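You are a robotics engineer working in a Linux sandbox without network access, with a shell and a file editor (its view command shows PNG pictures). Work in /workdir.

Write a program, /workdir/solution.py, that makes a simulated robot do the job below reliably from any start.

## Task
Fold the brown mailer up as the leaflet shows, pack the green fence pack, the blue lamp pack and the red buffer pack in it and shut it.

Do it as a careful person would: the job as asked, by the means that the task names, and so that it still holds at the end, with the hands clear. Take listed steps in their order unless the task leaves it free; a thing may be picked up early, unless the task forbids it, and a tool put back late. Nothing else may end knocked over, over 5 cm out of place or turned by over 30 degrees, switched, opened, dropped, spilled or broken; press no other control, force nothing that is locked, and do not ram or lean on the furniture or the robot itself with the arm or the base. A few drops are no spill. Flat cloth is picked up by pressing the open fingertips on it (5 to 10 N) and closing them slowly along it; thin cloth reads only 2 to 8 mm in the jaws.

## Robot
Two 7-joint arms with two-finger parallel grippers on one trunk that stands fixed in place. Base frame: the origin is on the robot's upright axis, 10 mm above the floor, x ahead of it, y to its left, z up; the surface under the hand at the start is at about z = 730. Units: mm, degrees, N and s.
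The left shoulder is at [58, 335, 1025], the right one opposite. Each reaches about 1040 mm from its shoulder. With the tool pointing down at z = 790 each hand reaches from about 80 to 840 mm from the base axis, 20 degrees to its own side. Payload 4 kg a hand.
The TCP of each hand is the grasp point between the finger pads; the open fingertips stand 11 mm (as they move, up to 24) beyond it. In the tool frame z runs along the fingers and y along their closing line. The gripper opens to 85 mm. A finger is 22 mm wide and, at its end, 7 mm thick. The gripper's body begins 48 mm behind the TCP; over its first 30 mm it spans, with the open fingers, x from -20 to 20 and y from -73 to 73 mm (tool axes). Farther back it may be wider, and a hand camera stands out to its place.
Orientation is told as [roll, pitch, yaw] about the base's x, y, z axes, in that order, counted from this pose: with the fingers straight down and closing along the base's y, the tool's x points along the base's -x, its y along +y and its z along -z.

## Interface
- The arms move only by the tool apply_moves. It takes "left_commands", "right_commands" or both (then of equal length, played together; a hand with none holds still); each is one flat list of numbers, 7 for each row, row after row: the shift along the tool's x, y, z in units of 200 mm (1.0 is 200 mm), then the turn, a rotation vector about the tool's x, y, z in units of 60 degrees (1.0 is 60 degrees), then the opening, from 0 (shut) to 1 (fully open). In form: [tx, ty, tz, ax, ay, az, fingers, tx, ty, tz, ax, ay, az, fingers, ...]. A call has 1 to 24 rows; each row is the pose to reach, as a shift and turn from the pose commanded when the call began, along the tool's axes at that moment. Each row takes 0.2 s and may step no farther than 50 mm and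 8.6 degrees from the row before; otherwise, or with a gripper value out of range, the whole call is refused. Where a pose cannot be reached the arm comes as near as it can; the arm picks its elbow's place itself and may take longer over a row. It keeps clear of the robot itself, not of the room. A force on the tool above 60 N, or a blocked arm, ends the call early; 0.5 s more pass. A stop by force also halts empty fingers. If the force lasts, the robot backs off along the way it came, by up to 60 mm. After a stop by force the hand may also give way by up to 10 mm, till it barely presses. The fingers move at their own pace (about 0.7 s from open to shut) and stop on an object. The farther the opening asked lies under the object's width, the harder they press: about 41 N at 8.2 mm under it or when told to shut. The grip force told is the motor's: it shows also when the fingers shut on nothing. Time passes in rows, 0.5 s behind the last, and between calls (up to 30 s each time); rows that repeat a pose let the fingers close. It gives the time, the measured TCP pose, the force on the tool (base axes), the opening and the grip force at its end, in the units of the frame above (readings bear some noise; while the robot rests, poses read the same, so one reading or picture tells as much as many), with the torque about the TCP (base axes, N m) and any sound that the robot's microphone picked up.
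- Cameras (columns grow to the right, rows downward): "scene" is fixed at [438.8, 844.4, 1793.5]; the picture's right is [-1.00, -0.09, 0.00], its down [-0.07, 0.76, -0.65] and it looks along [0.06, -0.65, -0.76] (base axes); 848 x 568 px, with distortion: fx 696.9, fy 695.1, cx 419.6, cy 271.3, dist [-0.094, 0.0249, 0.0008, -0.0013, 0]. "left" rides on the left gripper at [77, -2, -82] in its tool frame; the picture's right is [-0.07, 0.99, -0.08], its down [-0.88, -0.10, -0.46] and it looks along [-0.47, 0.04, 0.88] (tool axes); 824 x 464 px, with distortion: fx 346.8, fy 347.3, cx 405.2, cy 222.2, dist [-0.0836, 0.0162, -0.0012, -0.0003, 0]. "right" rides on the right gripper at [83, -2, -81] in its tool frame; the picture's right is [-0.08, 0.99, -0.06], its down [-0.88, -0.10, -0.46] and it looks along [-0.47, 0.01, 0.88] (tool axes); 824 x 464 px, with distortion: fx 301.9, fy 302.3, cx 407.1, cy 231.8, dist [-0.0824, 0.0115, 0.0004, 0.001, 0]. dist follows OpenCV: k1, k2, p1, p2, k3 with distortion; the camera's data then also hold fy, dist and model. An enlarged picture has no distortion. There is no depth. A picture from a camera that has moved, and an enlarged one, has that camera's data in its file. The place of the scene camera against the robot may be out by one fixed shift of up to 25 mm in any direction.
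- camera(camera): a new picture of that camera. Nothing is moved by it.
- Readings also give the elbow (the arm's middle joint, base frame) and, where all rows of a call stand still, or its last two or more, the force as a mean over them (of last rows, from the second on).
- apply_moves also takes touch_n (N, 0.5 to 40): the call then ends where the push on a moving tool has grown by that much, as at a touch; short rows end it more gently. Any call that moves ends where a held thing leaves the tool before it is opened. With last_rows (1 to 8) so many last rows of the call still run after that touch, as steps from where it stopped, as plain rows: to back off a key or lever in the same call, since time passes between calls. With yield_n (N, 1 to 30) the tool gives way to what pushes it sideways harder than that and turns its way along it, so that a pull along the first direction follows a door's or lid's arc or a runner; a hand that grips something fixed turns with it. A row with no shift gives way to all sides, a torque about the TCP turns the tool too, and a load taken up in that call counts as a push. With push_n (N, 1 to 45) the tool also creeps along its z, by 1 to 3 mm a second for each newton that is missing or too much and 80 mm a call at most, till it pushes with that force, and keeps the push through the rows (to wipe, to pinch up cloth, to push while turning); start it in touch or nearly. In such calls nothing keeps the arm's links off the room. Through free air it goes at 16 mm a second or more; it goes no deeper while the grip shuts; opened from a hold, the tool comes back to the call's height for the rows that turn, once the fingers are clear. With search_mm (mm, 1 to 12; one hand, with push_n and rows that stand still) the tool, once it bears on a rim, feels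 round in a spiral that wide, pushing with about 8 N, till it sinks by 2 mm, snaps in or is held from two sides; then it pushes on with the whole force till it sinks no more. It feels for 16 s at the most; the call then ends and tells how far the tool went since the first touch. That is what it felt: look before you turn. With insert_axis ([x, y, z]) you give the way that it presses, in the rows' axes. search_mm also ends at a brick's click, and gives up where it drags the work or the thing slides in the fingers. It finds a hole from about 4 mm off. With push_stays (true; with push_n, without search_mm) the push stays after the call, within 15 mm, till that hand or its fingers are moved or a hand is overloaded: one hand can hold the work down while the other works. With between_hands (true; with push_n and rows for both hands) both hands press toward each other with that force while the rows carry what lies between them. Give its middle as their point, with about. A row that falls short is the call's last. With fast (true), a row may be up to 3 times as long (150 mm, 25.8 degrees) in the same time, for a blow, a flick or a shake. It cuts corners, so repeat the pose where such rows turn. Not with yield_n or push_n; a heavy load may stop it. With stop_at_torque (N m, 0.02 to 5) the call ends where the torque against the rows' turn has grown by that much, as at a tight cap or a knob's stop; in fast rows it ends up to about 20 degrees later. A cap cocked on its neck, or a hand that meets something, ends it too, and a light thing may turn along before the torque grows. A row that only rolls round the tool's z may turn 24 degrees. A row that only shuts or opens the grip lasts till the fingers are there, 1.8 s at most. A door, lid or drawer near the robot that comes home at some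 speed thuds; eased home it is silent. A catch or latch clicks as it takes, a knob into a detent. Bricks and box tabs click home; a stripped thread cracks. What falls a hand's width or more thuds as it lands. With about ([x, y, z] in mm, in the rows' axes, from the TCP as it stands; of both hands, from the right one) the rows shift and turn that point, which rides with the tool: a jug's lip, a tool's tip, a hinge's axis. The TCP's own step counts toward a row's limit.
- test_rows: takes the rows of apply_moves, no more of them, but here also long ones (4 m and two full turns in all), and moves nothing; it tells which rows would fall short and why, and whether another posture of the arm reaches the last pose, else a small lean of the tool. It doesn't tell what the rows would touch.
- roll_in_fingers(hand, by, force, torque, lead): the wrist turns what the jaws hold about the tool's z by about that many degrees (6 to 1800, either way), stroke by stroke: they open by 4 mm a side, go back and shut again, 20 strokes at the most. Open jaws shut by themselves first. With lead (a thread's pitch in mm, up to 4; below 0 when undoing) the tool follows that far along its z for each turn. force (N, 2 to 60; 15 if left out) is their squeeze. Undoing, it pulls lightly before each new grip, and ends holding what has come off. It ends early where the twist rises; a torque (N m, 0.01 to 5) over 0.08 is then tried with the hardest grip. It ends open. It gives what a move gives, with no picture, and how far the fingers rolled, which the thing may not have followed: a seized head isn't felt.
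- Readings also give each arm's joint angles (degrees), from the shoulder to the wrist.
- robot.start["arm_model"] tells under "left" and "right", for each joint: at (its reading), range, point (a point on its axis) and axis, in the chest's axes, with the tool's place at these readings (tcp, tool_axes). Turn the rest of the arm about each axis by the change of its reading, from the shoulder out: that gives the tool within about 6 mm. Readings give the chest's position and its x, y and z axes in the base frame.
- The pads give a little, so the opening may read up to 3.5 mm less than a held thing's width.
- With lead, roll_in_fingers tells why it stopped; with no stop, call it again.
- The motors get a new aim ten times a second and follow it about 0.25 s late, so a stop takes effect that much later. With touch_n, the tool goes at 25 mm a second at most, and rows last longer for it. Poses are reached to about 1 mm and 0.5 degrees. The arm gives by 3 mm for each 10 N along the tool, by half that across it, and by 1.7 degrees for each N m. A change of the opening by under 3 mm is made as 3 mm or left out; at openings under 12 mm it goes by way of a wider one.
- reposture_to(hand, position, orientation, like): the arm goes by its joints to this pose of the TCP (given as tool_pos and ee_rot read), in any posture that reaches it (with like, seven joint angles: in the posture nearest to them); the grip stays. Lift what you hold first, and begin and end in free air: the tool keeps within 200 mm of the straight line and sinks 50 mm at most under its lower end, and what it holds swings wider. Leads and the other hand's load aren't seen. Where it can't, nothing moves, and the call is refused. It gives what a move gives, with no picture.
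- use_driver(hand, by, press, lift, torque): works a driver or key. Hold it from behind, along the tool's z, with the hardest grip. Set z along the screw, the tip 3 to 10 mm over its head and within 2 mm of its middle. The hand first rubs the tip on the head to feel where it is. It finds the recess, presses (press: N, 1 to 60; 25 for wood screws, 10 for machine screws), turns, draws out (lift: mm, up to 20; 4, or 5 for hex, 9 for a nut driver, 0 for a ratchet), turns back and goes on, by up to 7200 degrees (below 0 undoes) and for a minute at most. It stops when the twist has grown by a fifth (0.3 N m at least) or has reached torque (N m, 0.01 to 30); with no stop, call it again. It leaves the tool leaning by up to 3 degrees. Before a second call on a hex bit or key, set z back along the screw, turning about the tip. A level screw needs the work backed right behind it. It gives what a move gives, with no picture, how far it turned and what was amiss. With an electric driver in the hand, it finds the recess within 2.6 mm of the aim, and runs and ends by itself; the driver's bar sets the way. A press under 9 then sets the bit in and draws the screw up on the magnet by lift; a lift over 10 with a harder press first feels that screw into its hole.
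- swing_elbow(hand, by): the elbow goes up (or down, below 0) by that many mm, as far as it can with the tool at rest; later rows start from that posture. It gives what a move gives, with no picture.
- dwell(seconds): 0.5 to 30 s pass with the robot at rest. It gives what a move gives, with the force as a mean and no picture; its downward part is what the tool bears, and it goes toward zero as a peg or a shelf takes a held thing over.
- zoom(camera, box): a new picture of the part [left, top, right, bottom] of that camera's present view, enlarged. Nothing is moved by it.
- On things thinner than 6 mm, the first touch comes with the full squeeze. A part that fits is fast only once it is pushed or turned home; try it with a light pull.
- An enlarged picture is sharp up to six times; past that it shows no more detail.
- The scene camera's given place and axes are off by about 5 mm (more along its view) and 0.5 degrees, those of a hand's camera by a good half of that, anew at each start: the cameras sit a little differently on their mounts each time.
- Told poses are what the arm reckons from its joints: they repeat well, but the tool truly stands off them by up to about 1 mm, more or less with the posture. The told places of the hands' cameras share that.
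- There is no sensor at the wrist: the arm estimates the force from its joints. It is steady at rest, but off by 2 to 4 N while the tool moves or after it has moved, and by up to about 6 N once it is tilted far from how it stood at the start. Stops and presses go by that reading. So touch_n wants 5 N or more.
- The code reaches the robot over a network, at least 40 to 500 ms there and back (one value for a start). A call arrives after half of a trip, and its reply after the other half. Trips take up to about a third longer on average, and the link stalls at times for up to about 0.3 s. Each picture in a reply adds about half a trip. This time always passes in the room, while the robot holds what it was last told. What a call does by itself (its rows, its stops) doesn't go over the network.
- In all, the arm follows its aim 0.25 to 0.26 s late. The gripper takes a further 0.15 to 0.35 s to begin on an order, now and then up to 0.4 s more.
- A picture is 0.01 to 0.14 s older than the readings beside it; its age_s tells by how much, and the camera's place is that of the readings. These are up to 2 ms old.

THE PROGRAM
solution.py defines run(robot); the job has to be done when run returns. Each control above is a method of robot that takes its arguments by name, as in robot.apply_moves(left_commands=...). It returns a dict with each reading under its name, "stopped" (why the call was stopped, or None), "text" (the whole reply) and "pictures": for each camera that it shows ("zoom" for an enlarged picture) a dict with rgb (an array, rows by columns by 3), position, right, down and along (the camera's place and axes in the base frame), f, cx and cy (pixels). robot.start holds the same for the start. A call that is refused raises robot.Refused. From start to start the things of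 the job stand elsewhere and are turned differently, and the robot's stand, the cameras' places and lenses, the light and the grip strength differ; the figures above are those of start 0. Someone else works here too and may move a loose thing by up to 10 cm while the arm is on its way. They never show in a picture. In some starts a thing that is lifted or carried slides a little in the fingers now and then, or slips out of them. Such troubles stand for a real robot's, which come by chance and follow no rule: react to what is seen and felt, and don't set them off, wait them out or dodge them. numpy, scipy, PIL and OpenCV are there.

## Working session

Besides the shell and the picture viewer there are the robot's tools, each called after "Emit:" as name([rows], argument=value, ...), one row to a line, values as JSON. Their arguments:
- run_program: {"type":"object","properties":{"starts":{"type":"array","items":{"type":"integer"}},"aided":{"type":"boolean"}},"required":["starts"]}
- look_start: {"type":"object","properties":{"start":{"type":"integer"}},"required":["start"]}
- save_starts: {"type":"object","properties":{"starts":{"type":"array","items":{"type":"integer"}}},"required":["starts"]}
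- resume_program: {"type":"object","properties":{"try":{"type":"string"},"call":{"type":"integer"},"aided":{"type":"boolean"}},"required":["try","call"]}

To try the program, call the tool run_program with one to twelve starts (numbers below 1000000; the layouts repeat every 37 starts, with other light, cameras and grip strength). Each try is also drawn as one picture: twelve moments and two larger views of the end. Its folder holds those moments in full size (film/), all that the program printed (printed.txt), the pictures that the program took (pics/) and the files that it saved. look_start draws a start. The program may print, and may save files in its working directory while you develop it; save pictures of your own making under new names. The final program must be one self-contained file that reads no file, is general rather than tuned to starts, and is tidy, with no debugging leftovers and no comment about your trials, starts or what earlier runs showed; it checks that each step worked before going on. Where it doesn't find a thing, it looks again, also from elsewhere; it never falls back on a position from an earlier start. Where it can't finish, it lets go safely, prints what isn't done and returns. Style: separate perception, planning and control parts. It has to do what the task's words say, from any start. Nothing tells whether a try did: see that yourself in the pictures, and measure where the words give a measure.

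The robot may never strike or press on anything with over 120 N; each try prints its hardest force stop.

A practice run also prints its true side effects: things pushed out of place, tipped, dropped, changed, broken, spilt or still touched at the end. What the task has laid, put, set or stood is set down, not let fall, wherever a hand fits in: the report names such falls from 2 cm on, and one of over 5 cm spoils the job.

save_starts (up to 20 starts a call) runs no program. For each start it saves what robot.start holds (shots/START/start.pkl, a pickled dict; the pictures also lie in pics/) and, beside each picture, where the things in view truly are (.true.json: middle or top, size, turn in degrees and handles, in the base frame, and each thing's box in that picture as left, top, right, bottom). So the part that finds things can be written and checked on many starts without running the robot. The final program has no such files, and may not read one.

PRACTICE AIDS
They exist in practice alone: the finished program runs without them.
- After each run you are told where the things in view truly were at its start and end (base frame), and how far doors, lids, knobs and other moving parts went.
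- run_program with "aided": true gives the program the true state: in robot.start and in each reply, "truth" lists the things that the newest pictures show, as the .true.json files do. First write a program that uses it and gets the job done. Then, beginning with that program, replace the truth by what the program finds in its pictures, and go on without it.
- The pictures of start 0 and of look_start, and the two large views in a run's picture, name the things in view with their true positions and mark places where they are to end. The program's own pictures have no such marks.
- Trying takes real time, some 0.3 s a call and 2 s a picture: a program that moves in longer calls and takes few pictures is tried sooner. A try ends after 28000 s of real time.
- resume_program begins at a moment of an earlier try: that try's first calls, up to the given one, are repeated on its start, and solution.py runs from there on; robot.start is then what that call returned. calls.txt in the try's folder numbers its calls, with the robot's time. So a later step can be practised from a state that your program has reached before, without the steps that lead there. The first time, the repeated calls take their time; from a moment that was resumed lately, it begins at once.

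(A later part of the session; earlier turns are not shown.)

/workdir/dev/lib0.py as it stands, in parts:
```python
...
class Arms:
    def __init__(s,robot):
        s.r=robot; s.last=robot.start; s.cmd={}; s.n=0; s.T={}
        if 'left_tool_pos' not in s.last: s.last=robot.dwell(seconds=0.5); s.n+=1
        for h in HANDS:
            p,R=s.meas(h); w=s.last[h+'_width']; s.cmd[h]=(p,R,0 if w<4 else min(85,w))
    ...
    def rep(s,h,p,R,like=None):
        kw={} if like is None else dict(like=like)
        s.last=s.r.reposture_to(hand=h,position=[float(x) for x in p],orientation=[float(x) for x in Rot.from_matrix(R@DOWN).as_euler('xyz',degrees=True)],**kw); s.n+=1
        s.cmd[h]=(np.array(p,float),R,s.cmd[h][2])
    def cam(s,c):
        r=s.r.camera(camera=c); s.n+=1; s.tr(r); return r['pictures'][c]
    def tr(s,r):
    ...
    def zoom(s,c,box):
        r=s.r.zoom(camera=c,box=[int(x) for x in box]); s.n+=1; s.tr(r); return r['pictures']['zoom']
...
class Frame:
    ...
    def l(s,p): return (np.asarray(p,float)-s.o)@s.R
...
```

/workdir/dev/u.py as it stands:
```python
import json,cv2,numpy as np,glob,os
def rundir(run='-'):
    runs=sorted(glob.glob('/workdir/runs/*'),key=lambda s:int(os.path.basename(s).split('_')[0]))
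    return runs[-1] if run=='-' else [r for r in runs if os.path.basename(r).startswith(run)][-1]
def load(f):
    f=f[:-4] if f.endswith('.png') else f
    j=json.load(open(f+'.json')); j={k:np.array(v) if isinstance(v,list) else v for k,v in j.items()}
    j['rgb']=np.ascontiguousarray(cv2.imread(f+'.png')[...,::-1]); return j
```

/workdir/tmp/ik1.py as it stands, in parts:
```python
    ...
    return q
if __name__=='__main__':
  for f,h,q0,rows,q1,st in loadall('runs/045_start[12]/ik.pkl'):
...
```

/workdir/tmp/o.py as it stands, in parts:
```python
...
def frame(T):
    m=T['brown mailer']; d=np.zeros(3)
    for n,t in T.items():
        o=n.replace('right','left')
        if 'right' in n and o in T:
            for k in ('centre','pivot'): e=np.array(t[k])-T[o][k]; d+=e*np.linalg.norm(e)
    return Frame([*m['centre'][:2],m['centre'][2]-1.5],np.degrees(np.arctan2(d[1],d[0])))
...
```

View /workdir/tmp/a.png

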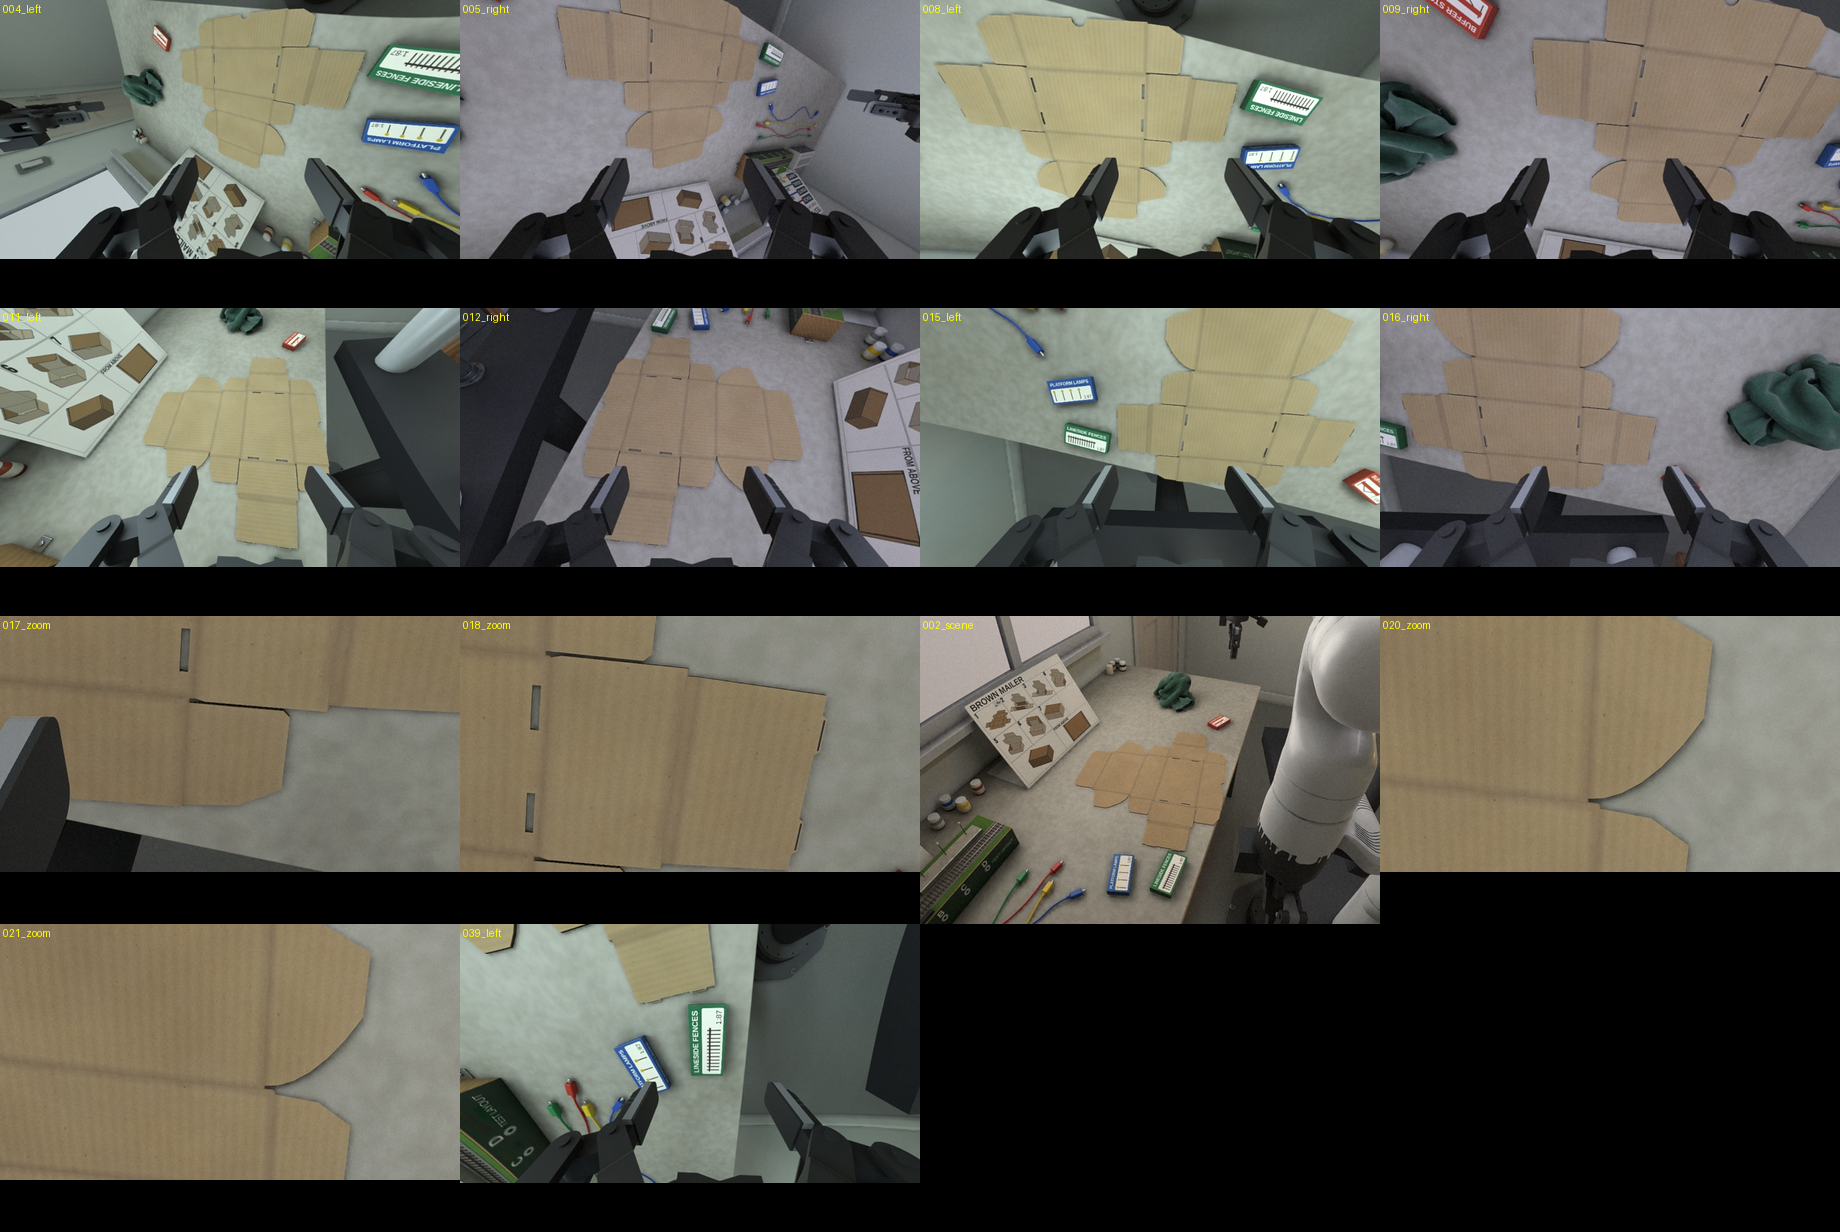

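```bash
cd /workdir; cat > tmp/col.py <<'E'
import sys; sys.path.insert(0,'dev')
from lib0 import *; from u import *
from scipy.ndimage import gaussian_filter, maximum_filter
rows=[]
for s in range(20):
  o=f'{s:2d}'
  for c in ('left','right','scene'):
    I=cv2.GaussianBlur(load(f'shots/{s}/pics/000_{c}.png')['rgb'].astype(np.float32),(0,0),1.5); m=(I.min(2)>50)&(I.max(2)<245); l=np.log(I[m])
    a=l[:,0]-l[:,2]; b=l[:,1]-(l[:,0]+l[:,2])/2
    Hh,ea,eb=np.histogram2d(a,b,bins=[140,80],range=[[-.5,.9],[-.4,.4]]); Hh=gaussian_filter(Hh,1.5)
    pk=np.argwhere((Hh==maximum_filter(Hh,21))&(Hh>Hh.max()*.03)); pk=sorted(pk,key=lambda p:-Hh[tuple(p)])[:2]
    o+=' | '+' '.join(f'({ea[i]:5.2f},{eb[j]:5.2f})' for i,j in pk).ljust(27)
  print(o)
E
python3 tmp/col.py
```

```text
 0 | ( 0.06, 0.02) ( 0.40, 0.07) | ( 0.10, 0.07) ( 0.45, 0.14) | (-0.02, 0.05) ( 0.29, 0.10)
 1 | ( 0.05, 0.08) ( 0.37, 0.12) | ( 0.08, 0.08) ( 0.37, 0.12) | (-0.06,-0.01) ( 0.24, 0.02)
 2 | ( 0.00,-0.04) ( 0.25,-0.03) | ( 0.03,-0.01) ( 0.30, 0.02) | ( 0.02, 0.03) ( 0.32, 0.06)
 3 | (-0.05,-0.01) ( 0.28, 0.04) | (-0.03, 0.07) ( 0.27, 0.10) | ( 0.08, 0.06) ( 0.38, 0.09)
 4 | ( 0.02, 0.02) ( 0.33, 0.04) | ( 0.05, 0.05) ( 0.35, 0.07) | ( 0.05, 0.08) ( 0.33, 0.12)
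 5 | ( 0.02, 0.02) ( 0.33, 0.04) | ( 0.08, 0.05) ( 0.37, 0.07) | (-0.03, 0.07) ( 0.27, 0.09)
 6 | (-0.03,-0.01) ( 0.23, 0.00) | (-0.06, 0.02) ( 0.23, 0.02) | (-0.04,-0.03) ( 0.21,-0.01)
 7 | (-0.03, 0.09) ( 0.30, 0.13) | ( 0.00, 0.02) ( 0.28, 0.05) | ( 0.00, 0.06) ( 0.28, 0.10)
 8 | ( 0.12,-0.03) ( 0.37,-0.01) | ( 0.05,-0.03) ( 0.29,-0.01) | (-0.08, 0.00) ( 0.20, 0.04)
 9 | (-0.06, 0.03) ( 0.24, 0.05) | ( 0.00, 0.03) ( 0.29, 0.03) | ( 0.05, 0.08) ( 0.39, 0.11)
10 | ( 0.00, 0.07) ( 0.31, 0.11) | (-0.04,-0.03) ( 0.27, 0.00) | ( 0.16, 0.02) ( 0.49, 0.05)
11 | ( 0.02, 0.01) ( 0.31, 0.03) | (-0.06, 0.07) ( 0.30, 0.10) | ( 0.07, 0.05) ( 0.37, 0.07)
12 | ( 0.09, 0.04) ( 0.39, 0.09) | ( 0.02, 0.10) ( 0.33, 0.15) | (-0.06, 0.06) ( 0.25, 0.11)
13 | (-0.01,-0.01) ( 0.27, 0.02) | (-0.04, 0.01) ( 0.24, 0.04) | (-0.08, 0.00) ( 0.19, 0.03)
14 | ( 0.07, 0.05) ( 0.39, 0.08) | ( 0.00, 0.03) ( 0.33, 0.08) | ( 0.06,-0.01) ( 0.35, 0.02)
15 | (-0.02, 0.06) ( 0.32, 0.09) | ( 0.03,-0.01) ( 0.36, 0.02) | (-0.03,-0.04) ( 0.28, 0.01)
16 | (-0.17, 0.03) ( 0.12, 0.06) | (-0.07,-0.01) ( 0.22, 0.01) | (-0.02,-0.03) ( 0.29, 0.01)
17 | ( 0.10, 0.09) ( 0.40, 0.13) | ( 0.01, 0.09) ( 0.33, 0.14) | (-0.02,-0.03) ( 0.31, 0.00)
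18 | (-0.04, 0.04) ( 0.28, 0.07) | (-0.04, 0.09) ( 0.28, 0.12) | (-0.04,-0.02) ( 0.30, 0.01)
19 | ( 0.05,-0.01) ( 0.36, 0.02) | (-0.04, 0.08) ( 0.25, 0.10) | (-0.03, 0.03) ( 0.29, 0.06)
```

```bash
mkdir -p /workdir/src; cd /workdir; cat > src/00_head.py <<'E'
"""Fold a roll-end mailer from its flat blank, put three packs in it and shut it.

The file has five parts: geometry, perception, planning, control and the job itself.
Lengths are in mm, angles in degrees and forces in N.

The mailer's frame has its origin on the table under the middle of the floor panel, with u along
the front wall (to the right), v toward the lid and z up.  A side is -1 (left) or +1 (right).
"""
from collections import namedtuple
from functools import lru_cache

import cv2
import numpy as np
from scipy.spatial.transform import Rotation

# ======================================================================================
# Geometry
# ======================================================================================

U, V, Z = np.eye(3)
SIDES = (-1, 1)
HAND = {-1: "left", 1: "right"}

CARD = 3.0            # thickness of the card
WALL_TOP = 7.2        # width of the strip on top of a side wall
EAR_INSET = 3.3       # from the side crease in to the ears' creases
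WING_INSET = 11.3     # from the side crease in to the wings' creases
LID_SHORT = 3.7       # the lid is this much shorter than the floor is wide


def sin(degrees):
    return np.sin(np.radians(degrees))


def cos(degrees):
    return np.cos(np.radians(degrees))


def unit(vector):
    return np.asarray(vector, float) / np.linalg.norm(vector)


def rot(axis, degrees):
    """Rotation matrix about a unit axis."""
    return cv2.Rodrigues(np.asarray(axis, float) * np.radians(degrees))[0]


def turn_of(matrix):
    """Rotation vector of a matrix, in degrees."""
    return Rotation.from_matrix(matrix).as_rotvec(degrees=True)


def tip_length(gap):
    """How far the fingertips stand beyond the TCP at this opening."""
    return np.sqrt(57.15 ** 2 - (0.4875 * gap - 4.9) ** 2) - 32.94


Panel = namedtuple("Panel", "parent hinge axis outline")


@lru_cache(maxsize=8)
def blank_panels(length, width, height):
    """The convex panels of the flat blank by name, each after the one it hangs on."""
    a, b, h = length / 2, width / 2, height
    panels = {}

    def add(name, parent, hinge, outward, sideways, corners):
        hinge = np.array([*hinge, CARD / 2])
        outline = np.array([hinge + out * outward + across * sideways for out, across in corners])
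        panels[name] = Panel(parent, hinge, np.cross(outward, Z), outline)

    def mirrored(*corners):
        return list(corners) + [(out, -across) for out, across in reversed(corners)]

    wall, lid, deep, tuck = a - EAR_INSET, a - WING_INSET, width - LID_SHORT, h - SH['tuck']
    add("floor", None, (0, -b), V, U, mirrored((0, a), (width, a)))
    add("front", "floor", (0, -b), -V, U, mirrored((0, wall), (h+SH['fh'], wall)))
    add("back", "floor", (0, b), V, U, mirrored((0, wall), (h, wall)))
    add("lid", "back", (0, b + h), V, U, mirrored((0, lid), (deep, lid)))
    add("tuck", "lid", (0, b + h + deep), V, U,
        mirrored((0, lid - SH['t0']), (tuck - SH['tc'], lid - SH['t1']), (tuck - .3*SH['tc'], lid - SH['t1']-.3*SH['tc']), (tuck, lid - SH['t1']-SH['tc'])))
    for k in SIDES:
        side, ear, wing, inner = HAND[k], b - SH['ear'], h - SH['wing'], h - SH['inner']
        for wall_name, s in (("front", -1), ("back", 1)):
            add(f"{side} {wall_name} ear", wall_name, (k * wall, s * b), k * U, s * V,
                [(0, 2), (ear, 2), (ear, h - SH['e1']), (SH['ef'] * ear, h - SH['e2']), (0, h - SH['e3'])])
        add(f"{side} outer", "floor", (k * a, 0), k * U, V, mirrored((0, b+SH['ow']), (h, b+SH['ow'])))
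        add(f"{side} top", f"{side} outer", (k * (a + h), 0), k * U, V, mirrored((0, b+SH['ow']), (WALL_TOP, b+SH['ow'])))
        add(f"{side} inner", f"{side} top", (k * (a + h + WALL_TOP), 0), k * U, V,
            mirrored((0, b - SH['i0']), (inner, b - SH['i1'])))
        add(f"{side} wing", "lid", (k * lid, b + h), k * U, V,
            [(0, SH['w0']), (0.3 * wing, SH['w1'] * width), (0.65 * wing, SH['w2'] * width), (wing, SH['w3'] * width),
             (wing, SH['w4'] * width), (0, deep - SH['w5'])])
    return panels


SH=dict(tuck=7,fh=0,t0=2.5,t1=2.5,tc=12,ear=4,wing=8,inner=3,e1=19,ef=.57,e2=5,e3=2.5,ow=0,i0=3,i1=6.5,w0=2,w1=.07,w2=.22,w3=.42,w4=.74,w5=7,thick=.5)


def flat_mailer(**values):
    """A mailer's state: its place (x, y, z, yaw), its size (L, W, H) and each crease's angle."""
    return {**dict.fromkeys(blank_panels(values["L"], values["W"], values["H"]), 0.0), **values}


def posed_panels(state):
    """The outline and the normal of each panel in the base frame."""
    placed = {None: (rot(Z, state["yaw"]), np.array([state["x"], state["y"], state["z"]]))}
    posed = {}
    for name, panel in blank_panels(state["L"], state["W"], state["H"]).items():
        turn, shift = placed[panel.parent]
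        if state[name]:
            fold = rot(panel.axis, state[name])
            turn, shift = turn @ fold, shift + turn @ (panel.hinge - fold @ panel.hinge)
        placed[name] = turn, shift
        posed[name] = panel.outline @ turn.T + shift, turn[:, 2]
    return posed


E
cat > src/10_perception.py <<'E'
# ======================================================================================
# Perception
# ======================================================================================

COARSE = 4            # the overlap search works on pictures shrunk by this factor


def chroma(rgb):
    """Warmth (red over blue) and greenness of each pixel, neither of which depends on shade."""
    red, green, blue = np.moveaxis(np.log(rgb + 4), -1, 0)
    return np.stack([red - blue, green - (red + blue) / 2], -1)


def colour_cast(rgb):
    """The commonest chroma in a wide view, which is that of the grey table and room."""
    smooth = cv2.GaussianBlur(rgb.astype(np.float32), (0, 0), 1.5)
    values = chroma(smooth)[(smooth.min(2) > 50) & (smooth.max(2) < 245)]
    edges = np.linspace(-0.3, 0.3, 61)
    counts = cv2.GaussianBlur(np.histogram2d(*values.T, bins=[edges, edges])[0], (0, 0), 1.5)
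    counts *= np.exp(-(edges[:-1, None] / 0.2) ** 2)
    return edges[list(np.unravel_index(counts.argmax(), counts.shape))] + 0.005


def sample(image, pixels):
    """Bilinear samples of an image at a two-dimensional array of pixels; zero outside it."""
    pixels = pixels.astype(np.float32)
    return cv2.remap(image, pixels[..., 0], pixels[..., 1], cv2.INTER_LINEAR)


def mount_keys(hand):
    """Names, in a state, of the shift and turn that correct a hand camera's given place."""
    return [f"{hand} camera {part}" for part in ("x", "y", "z", "rx", "ry", "rz")]


class View:
    """A hand camera's picture, with the parts of it that show card."""

    def __init__(self, hand, picture, cast, tool):
        self.hand = hand
        self.origin = np.array(picture["position"], float)
        self.axes = np.array([picture["right"], picture["down"], picture["along"]], float).T
        self.focal = np.array([picture["f"], picture.get("fy", picture["f"])])
        self.centre = np.array([picture["cx"], picture["cy"]])
        self.dist = np.array(picture.get("dist", np.zeros(5)), float)
        self.rgb = picture["rgb"].astype(np.float32)
        smooth = cv2.GaussianBlur(self.rgb, (0, 0), 1.0)
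        self.warm, self.green = np.moveaxis(chroma(smooth) - cast.astype(np.float32), -1, 0)
        brown = np.abs(self.green - 0.04 * self.warm) < 0.05 + 0.15 * self.warm
        self.card = (np.clip(self.warm / 0.15 - 0.4, 0, 1) * brown).astype(np.float32)
        self.redness = self.rgb[..., 0] - np.float32(np.exp(cast[0])) * self.rgb[..., 2]
        self.clear = self.clear_of_fingers(tool)
        self.votes = cv2.resize((2 * self.card - 1) * self.clear, None, fx=1 / COARSE, fy=1 / COARSE,
                                interpolation=cv2.INTER_AREA)

    def clear_of_fingers(self, tool):
        rows, columns = self.card.shape
        grid = np.stack(np.meshgrid(np.arange(2, columns, 4), np.arange(2, rows, 4)), -1)
        start, rays = self.rays(grid.reshape(-1, 2), {})
        start, rays = (start - tool.p) @ tool.R, rays @ tool.R
        hidden = np.zeros(len(rays), bool)
        for x in (-13, -5, 5, 13, 22):
            _, y, z = (start + rays * (x - start[0]) / np.minimum(rays[:, :1], -1e-6)).T
            back, out = tip_length(tool.gap) - z, np.abs(y) - tool.gap / 2
            hidden |= (back > (35 if x > 13 else -3)) & (out > np.minimum(-3, 33 - back)) & (out < 14 + 0.4 * back)
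        clear = (~hidden).reshape(grid.shape[:2]).astype(np.float32)
        return cv2.resize(clear, (columns, rows), interpolation=cv2.INTER_NEAREST)

    def place(self, state):
        mount = np.array([state.get(key, 0.0) for key in mount_keys(self.hand)])
        return self.origin + self.axes @ mount[:3], self.axes @ rot(mount[3:], 1)

    def project(self, points, state):
        origin, axes = self.place(state)
        local = (points - origin) @ axes
        x, y = np.moveaxis(local[..., :2] / np.maximum(local[..., 2:], 10), -1, 0)
        k1, k2, p1, p2, k3 = self.dist
        r2 = np.minimum(x * x + y * y, 4)
        radial = 1 + r2 * (k1 + r2 * (k2 + r2 * k3)) + 2 * (p1 * y + p2 * x)
        return self.centre + self.focal * (1+state.get(self.hand+' f',0)/100) * np.stack([x * radial + p2 * r2, y * radial + p1 * r2], -1)

    def rays(self, pixels, state):
        origin, axes = self.place(state)
        flat = (np.asarray(pixels, float) - self.centre) / self.focal
        flat = cv2.undistortPoints(flat[:, None], np.eye(3), self.dist)[:, 0]
        return origin, np.c_[flat, np.ones(len(flat))] @ axes.T

    def on_level(self, pixels, z, state):
        """Where the rays of these pixels meet the level plane at height z."""
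        origin, rays = self.rays(pixels, state)
        return origin + rays * (z - origin[2]) / np.minimum(rays[:, 2:], -1e-3)


def slab_corners(view, posed):
    """Corners of all panels as slabs: the face that the camera sees and the lit part of the cut edge."""
    corners = []
    for outline, normal in posed.values():
        toward = normal * np.sign((view.origin - outline[0]) @ normal)
        corners += [outline + toward * CARD / 2, outline + toward * CARD * (0.5 - SH['thick'])]
    return np.concatenate(corners)


def panel_hulls(view, state, posed):
    """Pixels of the slabs' corners and, for each panel, the indices of those that outline it."""
    pixels = view.project(slab_corners(view, posed), state)
    hulls, first = [], 0
    for outline, _ in posed.values():
        own = pixels[first:first + 2 * len(outline)].astype(np.float32)
        hulls.append(first + cv2.convexHull(own, returnPoints=False).ravel())
        first += len(own)
    return pixels, hulls


def overlap(state, views):
    """Card pixels less other pixels that the mailer would cover in this state."""
    posed, total = posed_panels(state), 0.0
    for view in views:
        pixels, hulls = panel_hulls(view, state, posed)
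        pixels = np.round(((pixels + 0.5) / COARSE - 0.5) * 16).astype(np.int32)
        mask = np.zeros(view.votes.shape, np.uint8)
        for hull in hulls:
            cv2.fillConvexPoly(mask, pixels[hull], 1, shift=4)
        total += view.votes[mask > 0].sum()
    return total


def climb(state, views, steps, levels=4):
    """Coarse pattern search for the best overlap; steps gives the first stride of each free value."""
    best = overlap(state, views)
    for level in range(levels):
        for _ in range(12):
            before = best
            for key, step in steps.items():
                for sign in SIDES:
                    trial = {**state, key: state[key] + sign * step / 2 ** level}
                    score = overlap(trial, views)
                    if score > best:
                        state, best = trial, score
                        break
            if best == before:
                break
    return state


Edges = namedtuple("Edges", "panel first second share pixel normal")


def visible_edges(view, state, against_card=False):
    """Points along the panels' outlines that stand against the room, or also against farther card."""
    posed = posed_panels(state)
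    pixels, hulls = panel_hulls(view, state, posed)
    first, second = np.concatenate(hulls), np.concatenate([np.roll(hull, -1) for hull in hulls])
    owner = np.repeat(np.arange(len(hulls)), [len(hull) for hull in hulls])
    along = pixels[second] - pixels[first]
    length = np.linalg.norm(along, axis=1) + 1e-9
    normal = along[:, ::-1] * [1, -1] / length[:, None]
    counts = np.minimum(length // 5, 60).astype(int)
    edge = np.repeat(np.arange(len(first)), counts)
    share = np.concatenate([(np.arange(count) + 0.5) / max(count, 1) for count in counts])[:, None]
    edges = Edges(owner[edge], first[edge], second[edge], share, pixels[first[edge]] + share * along[edge], normal[edge])

    starts = np.searchsorted(owner, np.arange(len(hulls)))
    covered = np.zeros((len(edge), len(hulls)), bool)
    for out in (1.5, 5):
        beyond = (edges.pixel + out * edges.normal) @ normal.T - (pixels[first] * normal).sum(1)
        covered |= np.maximum.reduceat(beyond, starts, axis=1) < 0
    if against_card:
        sight = edge_points(view, posed, edges) - view.origin
        distance = np.linalg.norm(sight, axis=1)
        for index, (outline, facing) in enumerate(posed.values()):
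            reach = (outline[0] - view.origin) @ facing / (sight @ facing + 1e-9)
            covered[:, index] &= (reach - 1) * distance < 8
    keep = ~covered.any(1) & (sample(view.clear, edges.pixel[None])[0] > 0.99)
    return Edges(*(field[keep] for field in edges))


def edge_points(view, posed, edges):
    corners = slab_corners(view, posed)
    return corners[edges.first] * (1 - edges.share) + corners[edges.second] * edges.share


def edge_offsets(view, edges, reach):
    """How many pixels outward of each point the card really ends; NaN where no end is found."""
    if not len(edges.pixel):
        return np.zeros(0)
    steps = np.arange(-reach - 4, reach + 5)
    lines = edges.pixel[:, None] + steps[:, None] * edges.normal[:, None]
    card, clear, redness = (np.lib.stride_tricks.sliding_window_view(sample(image, lines), 9, axis=1)
                            for image in (view.card, view.clear, view.redness))
    drop = (card[..., :4].mean(2) - card[..., 5:].mean(2)) * (clear.min(2) > 0.99)
    rows, best = np.arange(len(lines)), (drop - 0.25 * np.abs(steps[4:-4]) / (reach + 4)).argmax(1)
    profile = redness[rows, best]
    inside, outside = profile[:, :2].mean(1), profile[:, -2:].mean(1)
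    filled = (profile[:, 2:-2].sum(1) - 5 * outside) / np.maximum(inside - outside, 1)
    found = (drop[rows, best] > 0.55) & (np.abs(filled - 2.5) < 2.5)
    return np.where(found, best - reach + filled - 2.5, np.nan)


def refine(state, views, spreads, prior=None, reaches=(10, 5, 3, 3)):
    """Fit the values named in spreads to the card's outline; a spread is how far its value may be off."""
    keys, spread = list(spreads), np.array(list(spreads.values()), float)
    expected = np.array([(prior or state)[key] for key in keys])
    for reach in reaches:
        matches = []
        for view in views:
            edges = visible_edges(view, state)
            matches.append((view, edges, edge_offsets(view, edges, reach)))

        def misfit(trial):
            posed = posed_panels(trial)
            errors = np.concatenate([
                ((view.project(edge_points(view, posed, edges), trial) - edges.pixel) * edges.normal).sum(1) - offsets
                for view, edges, offsets in matches])
            return errors[np.isfinite(errors)]

        errors = misfit(state)
        slopes = np.stack([(misfit({**state, key: state[key] + 0.01}) - errors) / 0.01 for key in keys], 1)
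        values, change = np.array([state[key] for key in keys]), np.zeros(len(keys))
        for scale in np.geomspace(reach / 2, max(reach / 8, 0.6), 5):
            weighted = slopes.T / (1 + ((errors + slopes @ change) / scale) ** 2)
            change = np.linalg.solve(weighted @ slopes + np.diag(4 / spread ** 2),
                                     4 * (expected - values) / spread ** 2 - weighted @ errors)
        state = {**state, **dict(zip(keys, values + change))}
    return state


def support(state, views, panels=None):
    """The share of the outline (of these panels) at which the pictures really show the card's end."""
    names, hits = np.array(list(posed_panels(state))), []
    for view in views:
        edges = visible_edges(view, state)
        close = np.abs(edge_offsets(view, edges, 3)) < 2.5
        hits += list(close if panels is None else close[np.isin(names[edges.panel], panels)])
    return sum(hits) / (len(hits) + 1)


def find_blank(state, views):
    """Rough place of the flat blank from nothing but its height and about its size."""
    seeds = []
    for view in views:
        count, labels, stats, _ = cv2.connectedComponentsWithStats((view.votes > 0.5).astype(np.uint8))
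        for label in 1 + np.argsort(-stats[1:count, cv2.CC_STAT_AREA])[:2]:
            pixels = (np.argwhere(labels == label)[:, ::-1] + 0.5) * COARSE
            middle = np.percentile(view.on_level(pixels, state["z"], state), [3, 97], axis=0).mean(0)
            for yaw in range(-180, 180, 20):
                x, y, _ = middle - rot(Z, yaw) @ V * 80
                seeds.append({**state, "x": x, "y": y, "yaw": yaw})
    seeds.sort(key=lambda seed: -overlap(seed, views))
    found = [climb(seed, views, {"x": 32, "y": 32, "yaw": 12}, levels=3) for seed in seeds[:8]]
    return max(found, key=lambda one: overlap(one, views), default=None)


E
cat > dev/p.py <<'E'
"""offline access to src/ for perception work"""
import sys,glob,pickle,os,json,time
sys.path.insert(0,'/workdir/dev')
import u as _u
from u import load,rundir
exec(''.join(open(f).read() for f in sorted(glob.glob('/workdir/src/*.py'))))
np.set_printoptions(precision=1,suppress=True,linewidth=200)
if 'Pose' not in globals(): Pose=namedtuple('Pose','p R gap')
def toolof(start,h,pic,gap=85):
    s=pickle.load(open(f'/workdir/shots/{start}/start.pkl','rb')); p0=s['pictures'][h]
    R0=Rotation.from_euler('xyz',s[h+'_ee_rot'],degrees=True).as_matrix()@np.diag([-1.,1,-1]); C0=np.array([p0[k] for k in ('right','down','along')]).T; C=np.array([pic[k] for k in ('right','down','along')]).T
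    Q=C@C0.T; return Pose(pic['position']+Q@(np.array(s[h+'_tool_pos'])-p0['position']),Q@R0,gap)
def draw(view,state,scale=1,inner=False):
    I=(view.rgb*(.6+.4*view.clear[...,None])).astype(np.uint8); I=cv2.resize(I,None,fx=scale,fy=scale,interpolation=cv2.INTER_CUBIC)
    if inner:
        for p in visible_edges(view,state,True).pixel: cv2.circle(I,tuple(np.round(((p+.5)*scale-.5)*16).astype(int).tolist()),16,(0,255,255),-1,cv2.LINE_AA,4)
    e=visible_edges(view,state); o=edge_offsets(view,e,3)
    for p,d in zip(e.pixel,o): cv2.circle(I,tuple(np.round(((p+.5)*scale-.5)*16).astype(int).tolist()),18,(0,0,255) if abs(d)<2.5 else (255,0,0),-1,cv2.LINE_AA,4)
    return I
def show(ims,cols=2,f='/workdir/tmp/a.png'):
    ims=list(ims); h=max(i.shape[0] for i in ims); w=max(i.shape[1] for i in ims); ims=[np.pad(i,((0,h-i.shape[0]),(0,w-i.shape[1]),(0,0))) for i in ims]
    ims+=[0*ims[0]]*(-len(ims)%cols); cv2.imwrite(f,np.vstack([np.hstack(ims[i:i+cols]) for i in range(0,len(ims),cols)])[...,::-1])
def fmt(s,keys): return ' '.join(f'{k}={s[k]:.1f}' for k in keys)
E
cat > tmp/s1.py <<'E'
import sys; sys.path.insert(0,'dev')
from p import *
def survey(n):
    d=f'runs/045_start{n}'; views=[]; cast={}
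    for f in sorted(glob.glob(d+'/pics/*t.png'))[2:10]:
        h=f[:-4].split('_')[-1]; pic=load(f); cast.setdefault(h,colour_cast(pic['rgb'])); views.append(View(h,pic,cast[h],toolof(n,h,pic)))
    s=flat_mailer(x=0,y=0,z=738,yaw=0,L=212,W=129,H=73); s.update({k:0. for h in HAND.values() for k in mount_keys(h)+[h+' f']})
    t=time.time(); s=find_blank(s,views[4:6]); t1=time.time()-t
    sp=dict(x=50,y=50,z=10,yaw=20,L=12,W=8,H=8)
    s=refine(s,views,sp,reaches=(20,12,8))
    sp.update({k:v for h in HAND.values() for k,v in zip(mount_keys(h),[3,3,5,.3,.3,.3])})
    s=refine(s,views,sp); return s,views,sp,(t1,time.time()-t),cast
if __name__=='__main__':
  for n in (2,4,10,13):
    s,views,sp,t,_=survey(n); T0,T,o,yaw,L,W,H,zs=pickle.load(open(f'runs/045_start{n}/T.pkl','rb'))
    print(n,np.array(t),'err',np.array([s[k] for k in ('x','y','z','yaw','L','W','H')])-[*o,yaw,L,W,H],'sup %.2f'%support(s,views))
    for h in HAND.values(): print('   ',np.array([s[k] for k in mount_keys(h)])*[1,1,1,10,10,10],[round(float(np.nanmedian(np.abs(edge_offsets(v,visible_edges(v,s),3)))),2) for v in views if v.hand==h])
  show([draw(v,s) for v in views[2:6]])
E
python3 tmp/s1.py
```

```text
2 [0.2 0.6] err [-0.7 -0.6 -1.3  0.1 -0.3  0.6  0.7] sup 0.91
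    [-3.3 -0.8 -3.7 -3.  -2.9  0.3] [0.31, 0.73, 0.39, 0.68]
    [-3.3  2.2  2.8 -1.9 -0.   0.5] [0.78, 0.67, 0.78, 0.74]
4 [0.2 0.6] err [ 1.3 -0.9  0.1 -0.1 -1.1 -0.1  0.7] sup 0.87
    [-1.6 -2.   2.4 -0.2  1.1  0.9] [0.36, 0.61, 0.45, 0.41]
    [-1.3 -0.8  4.8  0.5  0.4  1.8] [0.62, 0.56, 0.39, 0.47]
10 [0.2 0.5] err [ 0.5  0.5 -0.  -0.1  0.4  0.1 -0. ] sup 0.96
    [ 1.3  1.6  7.2 -1.4 -2.2  2.3] [0.28, 0.47, 0.4, 0.53]
    [ 1.   1.  -1.3 -1.3 -0.7 -1.2] [0.37, 0.36, 0.32, 0.36]
13 [0.3 0.6] err [ 0.7  0.  -0.2 -0.  -0.3  0.1  0.1] sup 0.95
    [ 0.1 -0.1  7.1  0.4  0.2  0.4] [0.3, 0.4, 0.32, 0.33]
    [-0.1 -0.3 -5.1 -1.6  0.7 -1.1] [0.23, 0.38, 0.22, 0.28]
```

View /workdir/tmp/a.png

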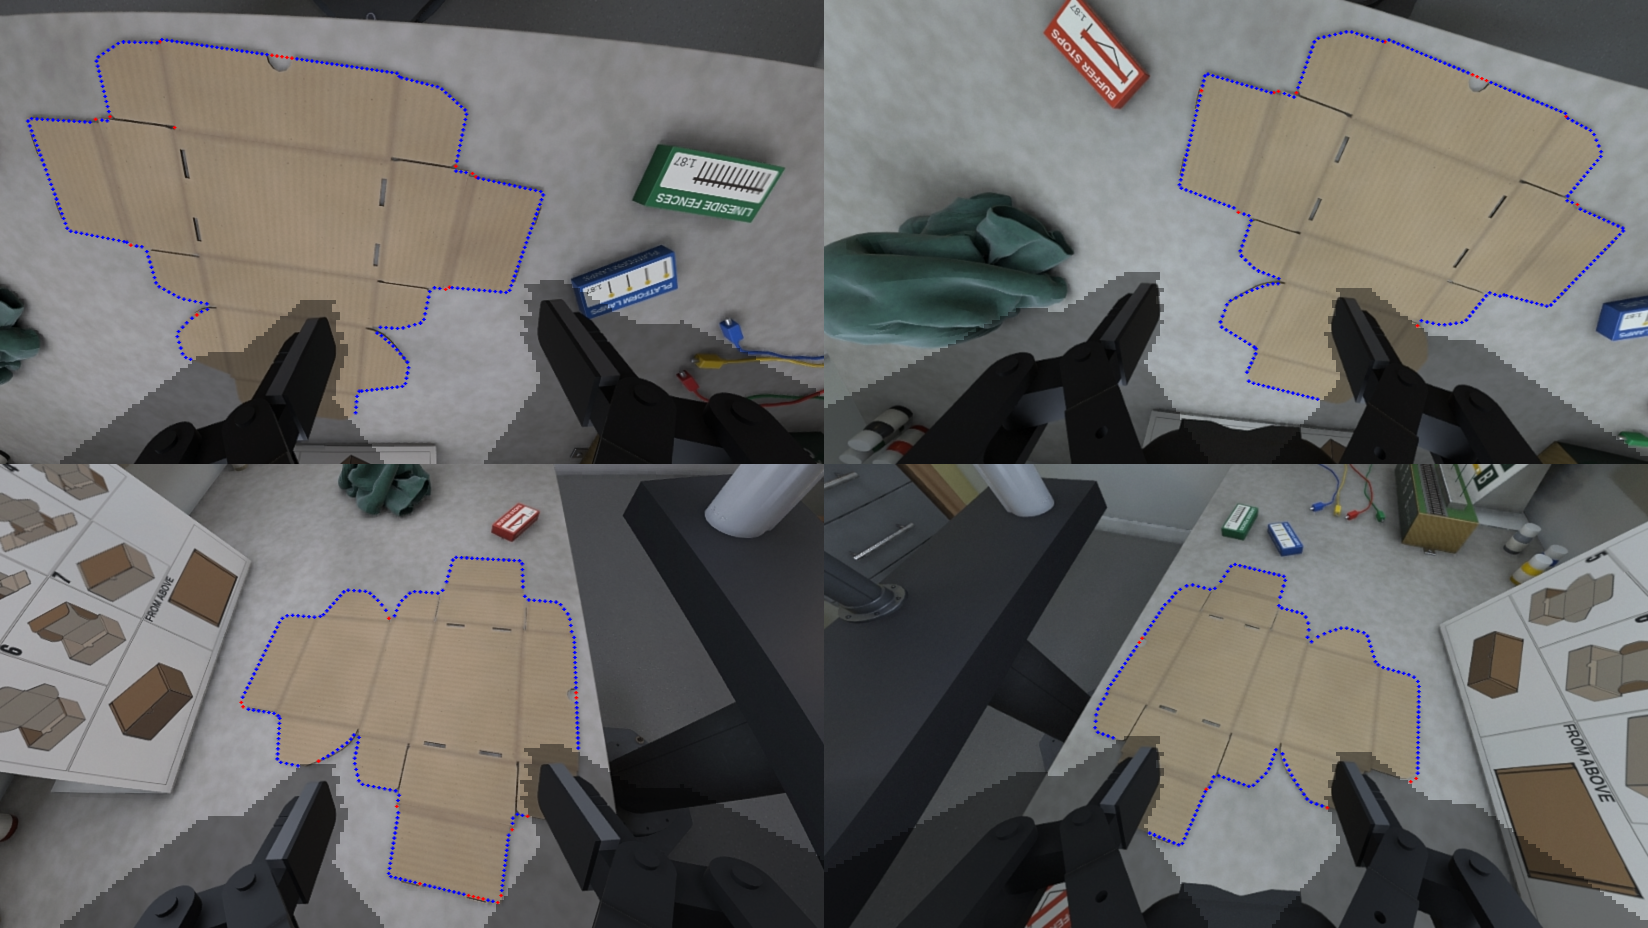

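```bash
cd /workdir; cat > tmp/s2.py <<'E'
import sys; sys.path.insert(0,'dev'); sys.path.insert(0,'tmp')
import p; from p import *; from s1 import survey
SH0=dict(SH); pp=p.posed_panels
def hack(state):
    SH.update({k:state.get('sh'+k,SH0[k]) for k in SH0}); blank_panels.cache_clear(); return pp(state)
p.posed_panels=hack
R=[]
for n in (2,4,10,13):
    s,views,sp,t,cast=survey(n); T0,T,o,yaw,L,W,H,zs=pickle.load(open(f'runs/045_start{n}/T.pkl','rb'))
    s['z']=np.mean(list(zs.values()))-3; sp['z']=.05
    for k in SH0: s['sh'+k]=SH0[k]; sp['sh'+k]=.1 if 0<SH0[k]<1 and k!='thick' else 5
    sp['left f']=sp['right f']=1
    s=refine(s,views,sp,reaches=(8,5,3,3,3))
    print(n,'err',np.array([s[k] for k in ('x','y','z','yaw','L','W','H')])-[*o,yaw,L,W,H],'sup %.2f'%support(s,views),'f %.2f %.2f'%(s['left f'],s['right f']),s['shthick'].round(2),[round(float(np.nanmedian(np.abs(edge_offsets(v,visible_edges(v,s),3)))),2) for v in views])
    zv=[View('right',pic,colour_cast(views[0].rgb)*0,toolof(n,'right',load(sorted(glob.glob(f'runs/045_start{n}/pics/*right.png'))[4]))) for pic in map(load,sorted(glob.glob(f'runs/045_start{n}/pics/*zoom.png')))]
    R.append(s)
for k in ['L','W','H']+['sh'+k for k in SH0]: print(k,[round(float(s[k]),2) for s in R])
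E
python3 tmp/s2.py
```

```text
2 err [-0.9 -0.3 -0.4  0.1 -5.6  3.6 -2. ] sup 0.96 f 0.24 -0.66 0.48 [0.22, 0.9, 0.28, 0.57, 0.13, 0.55, 0.3, 0.41]
4 err [ 1.2 -0.9  0.7 -0.1 -6.4  3.7 -2.4] sup 0.94 f -0.26 -0.46 0.58 [0.17, 0.23, 0.26, 0.16, 0.18, 0.32, 0.19, 0.28]
10 err [ 0.6  0.5 -0.1 -0.1 -5.2  3.3 -2.7] sup 0.97 f -0.15 0.01 0.26 [0.15, 0.16, 0.28, 0.2, 0.28, 0.18, 0.19, 0.18]
13 err [ 0.5 -0.   0.  -0.  -3.9  3.4 -2.9] sup 0.98 f 0.12 -0.23 0.22 [0.2, 0.12, 0.2, 0.13, 0.16, 0.09, 0.14, 0.11]
L [219.39, 202.62, 209.77, 192.12]
W [136.64, 139.68, 127.3, 127.42]
H [76.79, 65.44, 72.47, 64.41]
shtuck [7.0, 6.47, 6.37, 5.57]
shfh [0.66, 0.2, 0.49, 0.69]
sht0 [1.86, 1.29, 1.29, 2.35]
sht1 [2.41, 1.68, 2.16, 3.0]
shtc [16.51, 17.41, 16.13, 16.44]
shear [2.86, 3.5, 2.99, 4.03]
shwing [4.14, 3.22, 3.77, 4.3]
shinner [-5.64, -6.16, -5.57, -5.32]
she1 [17.21, 17.57, 17.39, 17.08]
shef [0.58, 0.57, 0.59, 0.58]
she2 [3.68, 3.92, 3.67, 3.45]
she3 [0.88, 1.38, 0.9, 0.97]
show [0.08, -0.55, -0.33, -0.51]
shi0 [3.94, 4.56, 4.31, 4.32]
shi1 [6.83, 7.71, 7.47, 7.53]
shw0 [2.47, 3.59, 2.67, 3.9]
shw1 [0.05, 0.04, 0.05, 0.05]
shw2 [0.17, 0.16, 0.18, 0.18]
shw3 [0.42, 0.42, 0.42, 0.43]
shw4 [0.73, 0.73, 0.72, 0.73]
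shw5 [7.43, 6.46, 7.33, 6.9]
shthick [0.48, 0.58, 0.26, 0.22]
```

```bash
cd /workdir; sed -i "s/    sp\['left f'\]=sp\['right f'\]=1/    sp['left f']=sp['right f']=float(sys.argv[1]); s.update(L=L,W=W,H=H); sp.update(L=.03,W=.03,H=.03)/" tmp/s2.py; cat >> tmp/s2.py <<'E'
s,views,sp,t,cast=survey(2); s=R[0]; print(cast)
show([draw(views[1],s),np.repeat((views[1].card*255).astype(np.uint8)[...,None],3,2),draw(views[3],s),np.repeat(np.clip(views[3].warm*500+60,0,255).astype(np.uint8)[...,None],3,2)])
E
python3 tmp/s2.py 1
```

```text
2 err [-0.8 -0.3 -0.4  0.1  0.   0.   0. ] sup 0.94 f 0.27 -0.69 0.46 [0.22, 0.92, 0.3, 0.57, 0.12, 0.57, 0.29, 0.46]
4 err [ 1.2 -0.9  0.7 -0.1 -0.   0.   0. ] sup 0.92 f -0.27 -0.50 0.51 [0.16, 0.22, 0.27, 0.17, 0.18, 0.33, 0.19, 0.26]
10 err [ 0.5  0.5 -0.1 -0.1 -0.   0.  -0. ] sup 0.96 f -0.19 -0.02 0.24 [0.14, 0.17, 0.28, 0.19, 0.29, 0.19, 0.19, 0.18]
13 err [ 0.5 -0.  -0.  -0.   0.   0.   0. ] sup 0.96 f 0.12 -0.23 0.21 [0.2, 0.11, 0.2, 0.11, 0.15, 0.1, 0.13, 0.11]
L [225.0, 209.0, 215.0, 196.0]
W [133.0, 136.0, 124.0, 124.0]
H [78.76, 67.82, 75.18, 67.33]
shtuck [5.56, 5.75, 6.77, 6.31]
shfh [0.51, -0.32, -0.54, -0.52]
sht0 [4.42, 4.18, 3.77, 4.18]
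sht1 [5.2, 4.85, 4.75, 4.89]
shtc [16.53, 17.47, 16.19, 16.53]
shear [3.85, 4.85, 3.96, 4.27]
shwing [8.9, 8.75, 9.06, 9.15]
shinner [1.08, 1.78, 2.4, 2.45]
she1 [17.43, 18.14, 18.42, 18.29]
shef [0.56, 0.55, 0.57, 0.56]
she2 [3.83, 4.43, 4.67, 4.61]
she3 [1.32, 2.25, 2.29, 2.4]
show [1.82, 1.23, 1.33, 1.31]
shi0 [2.26, 2.94, 2.84, 2.8]
shi1 [5.05, 5.9, 5.82, 5.84]
shw0 [2.29, 2.58, 1.8, 2.76]
shw1 [0.06, 0.04, 0.05, 0.04]
shw2 [0.18, 0.18, 0.19, 0.18]
shw3 [0.43, 0.43, 0.42, 0.43]
shw4 [0.75, 0.75, 0.73, 0.74]
shw5 [5.31, 5.09, 6.19, 5.64]
shthick [0.46, 0.51, 0.24, 0.21]
{'left': array([-0., -0.]), 'right': array([ 0., -0.])}
```

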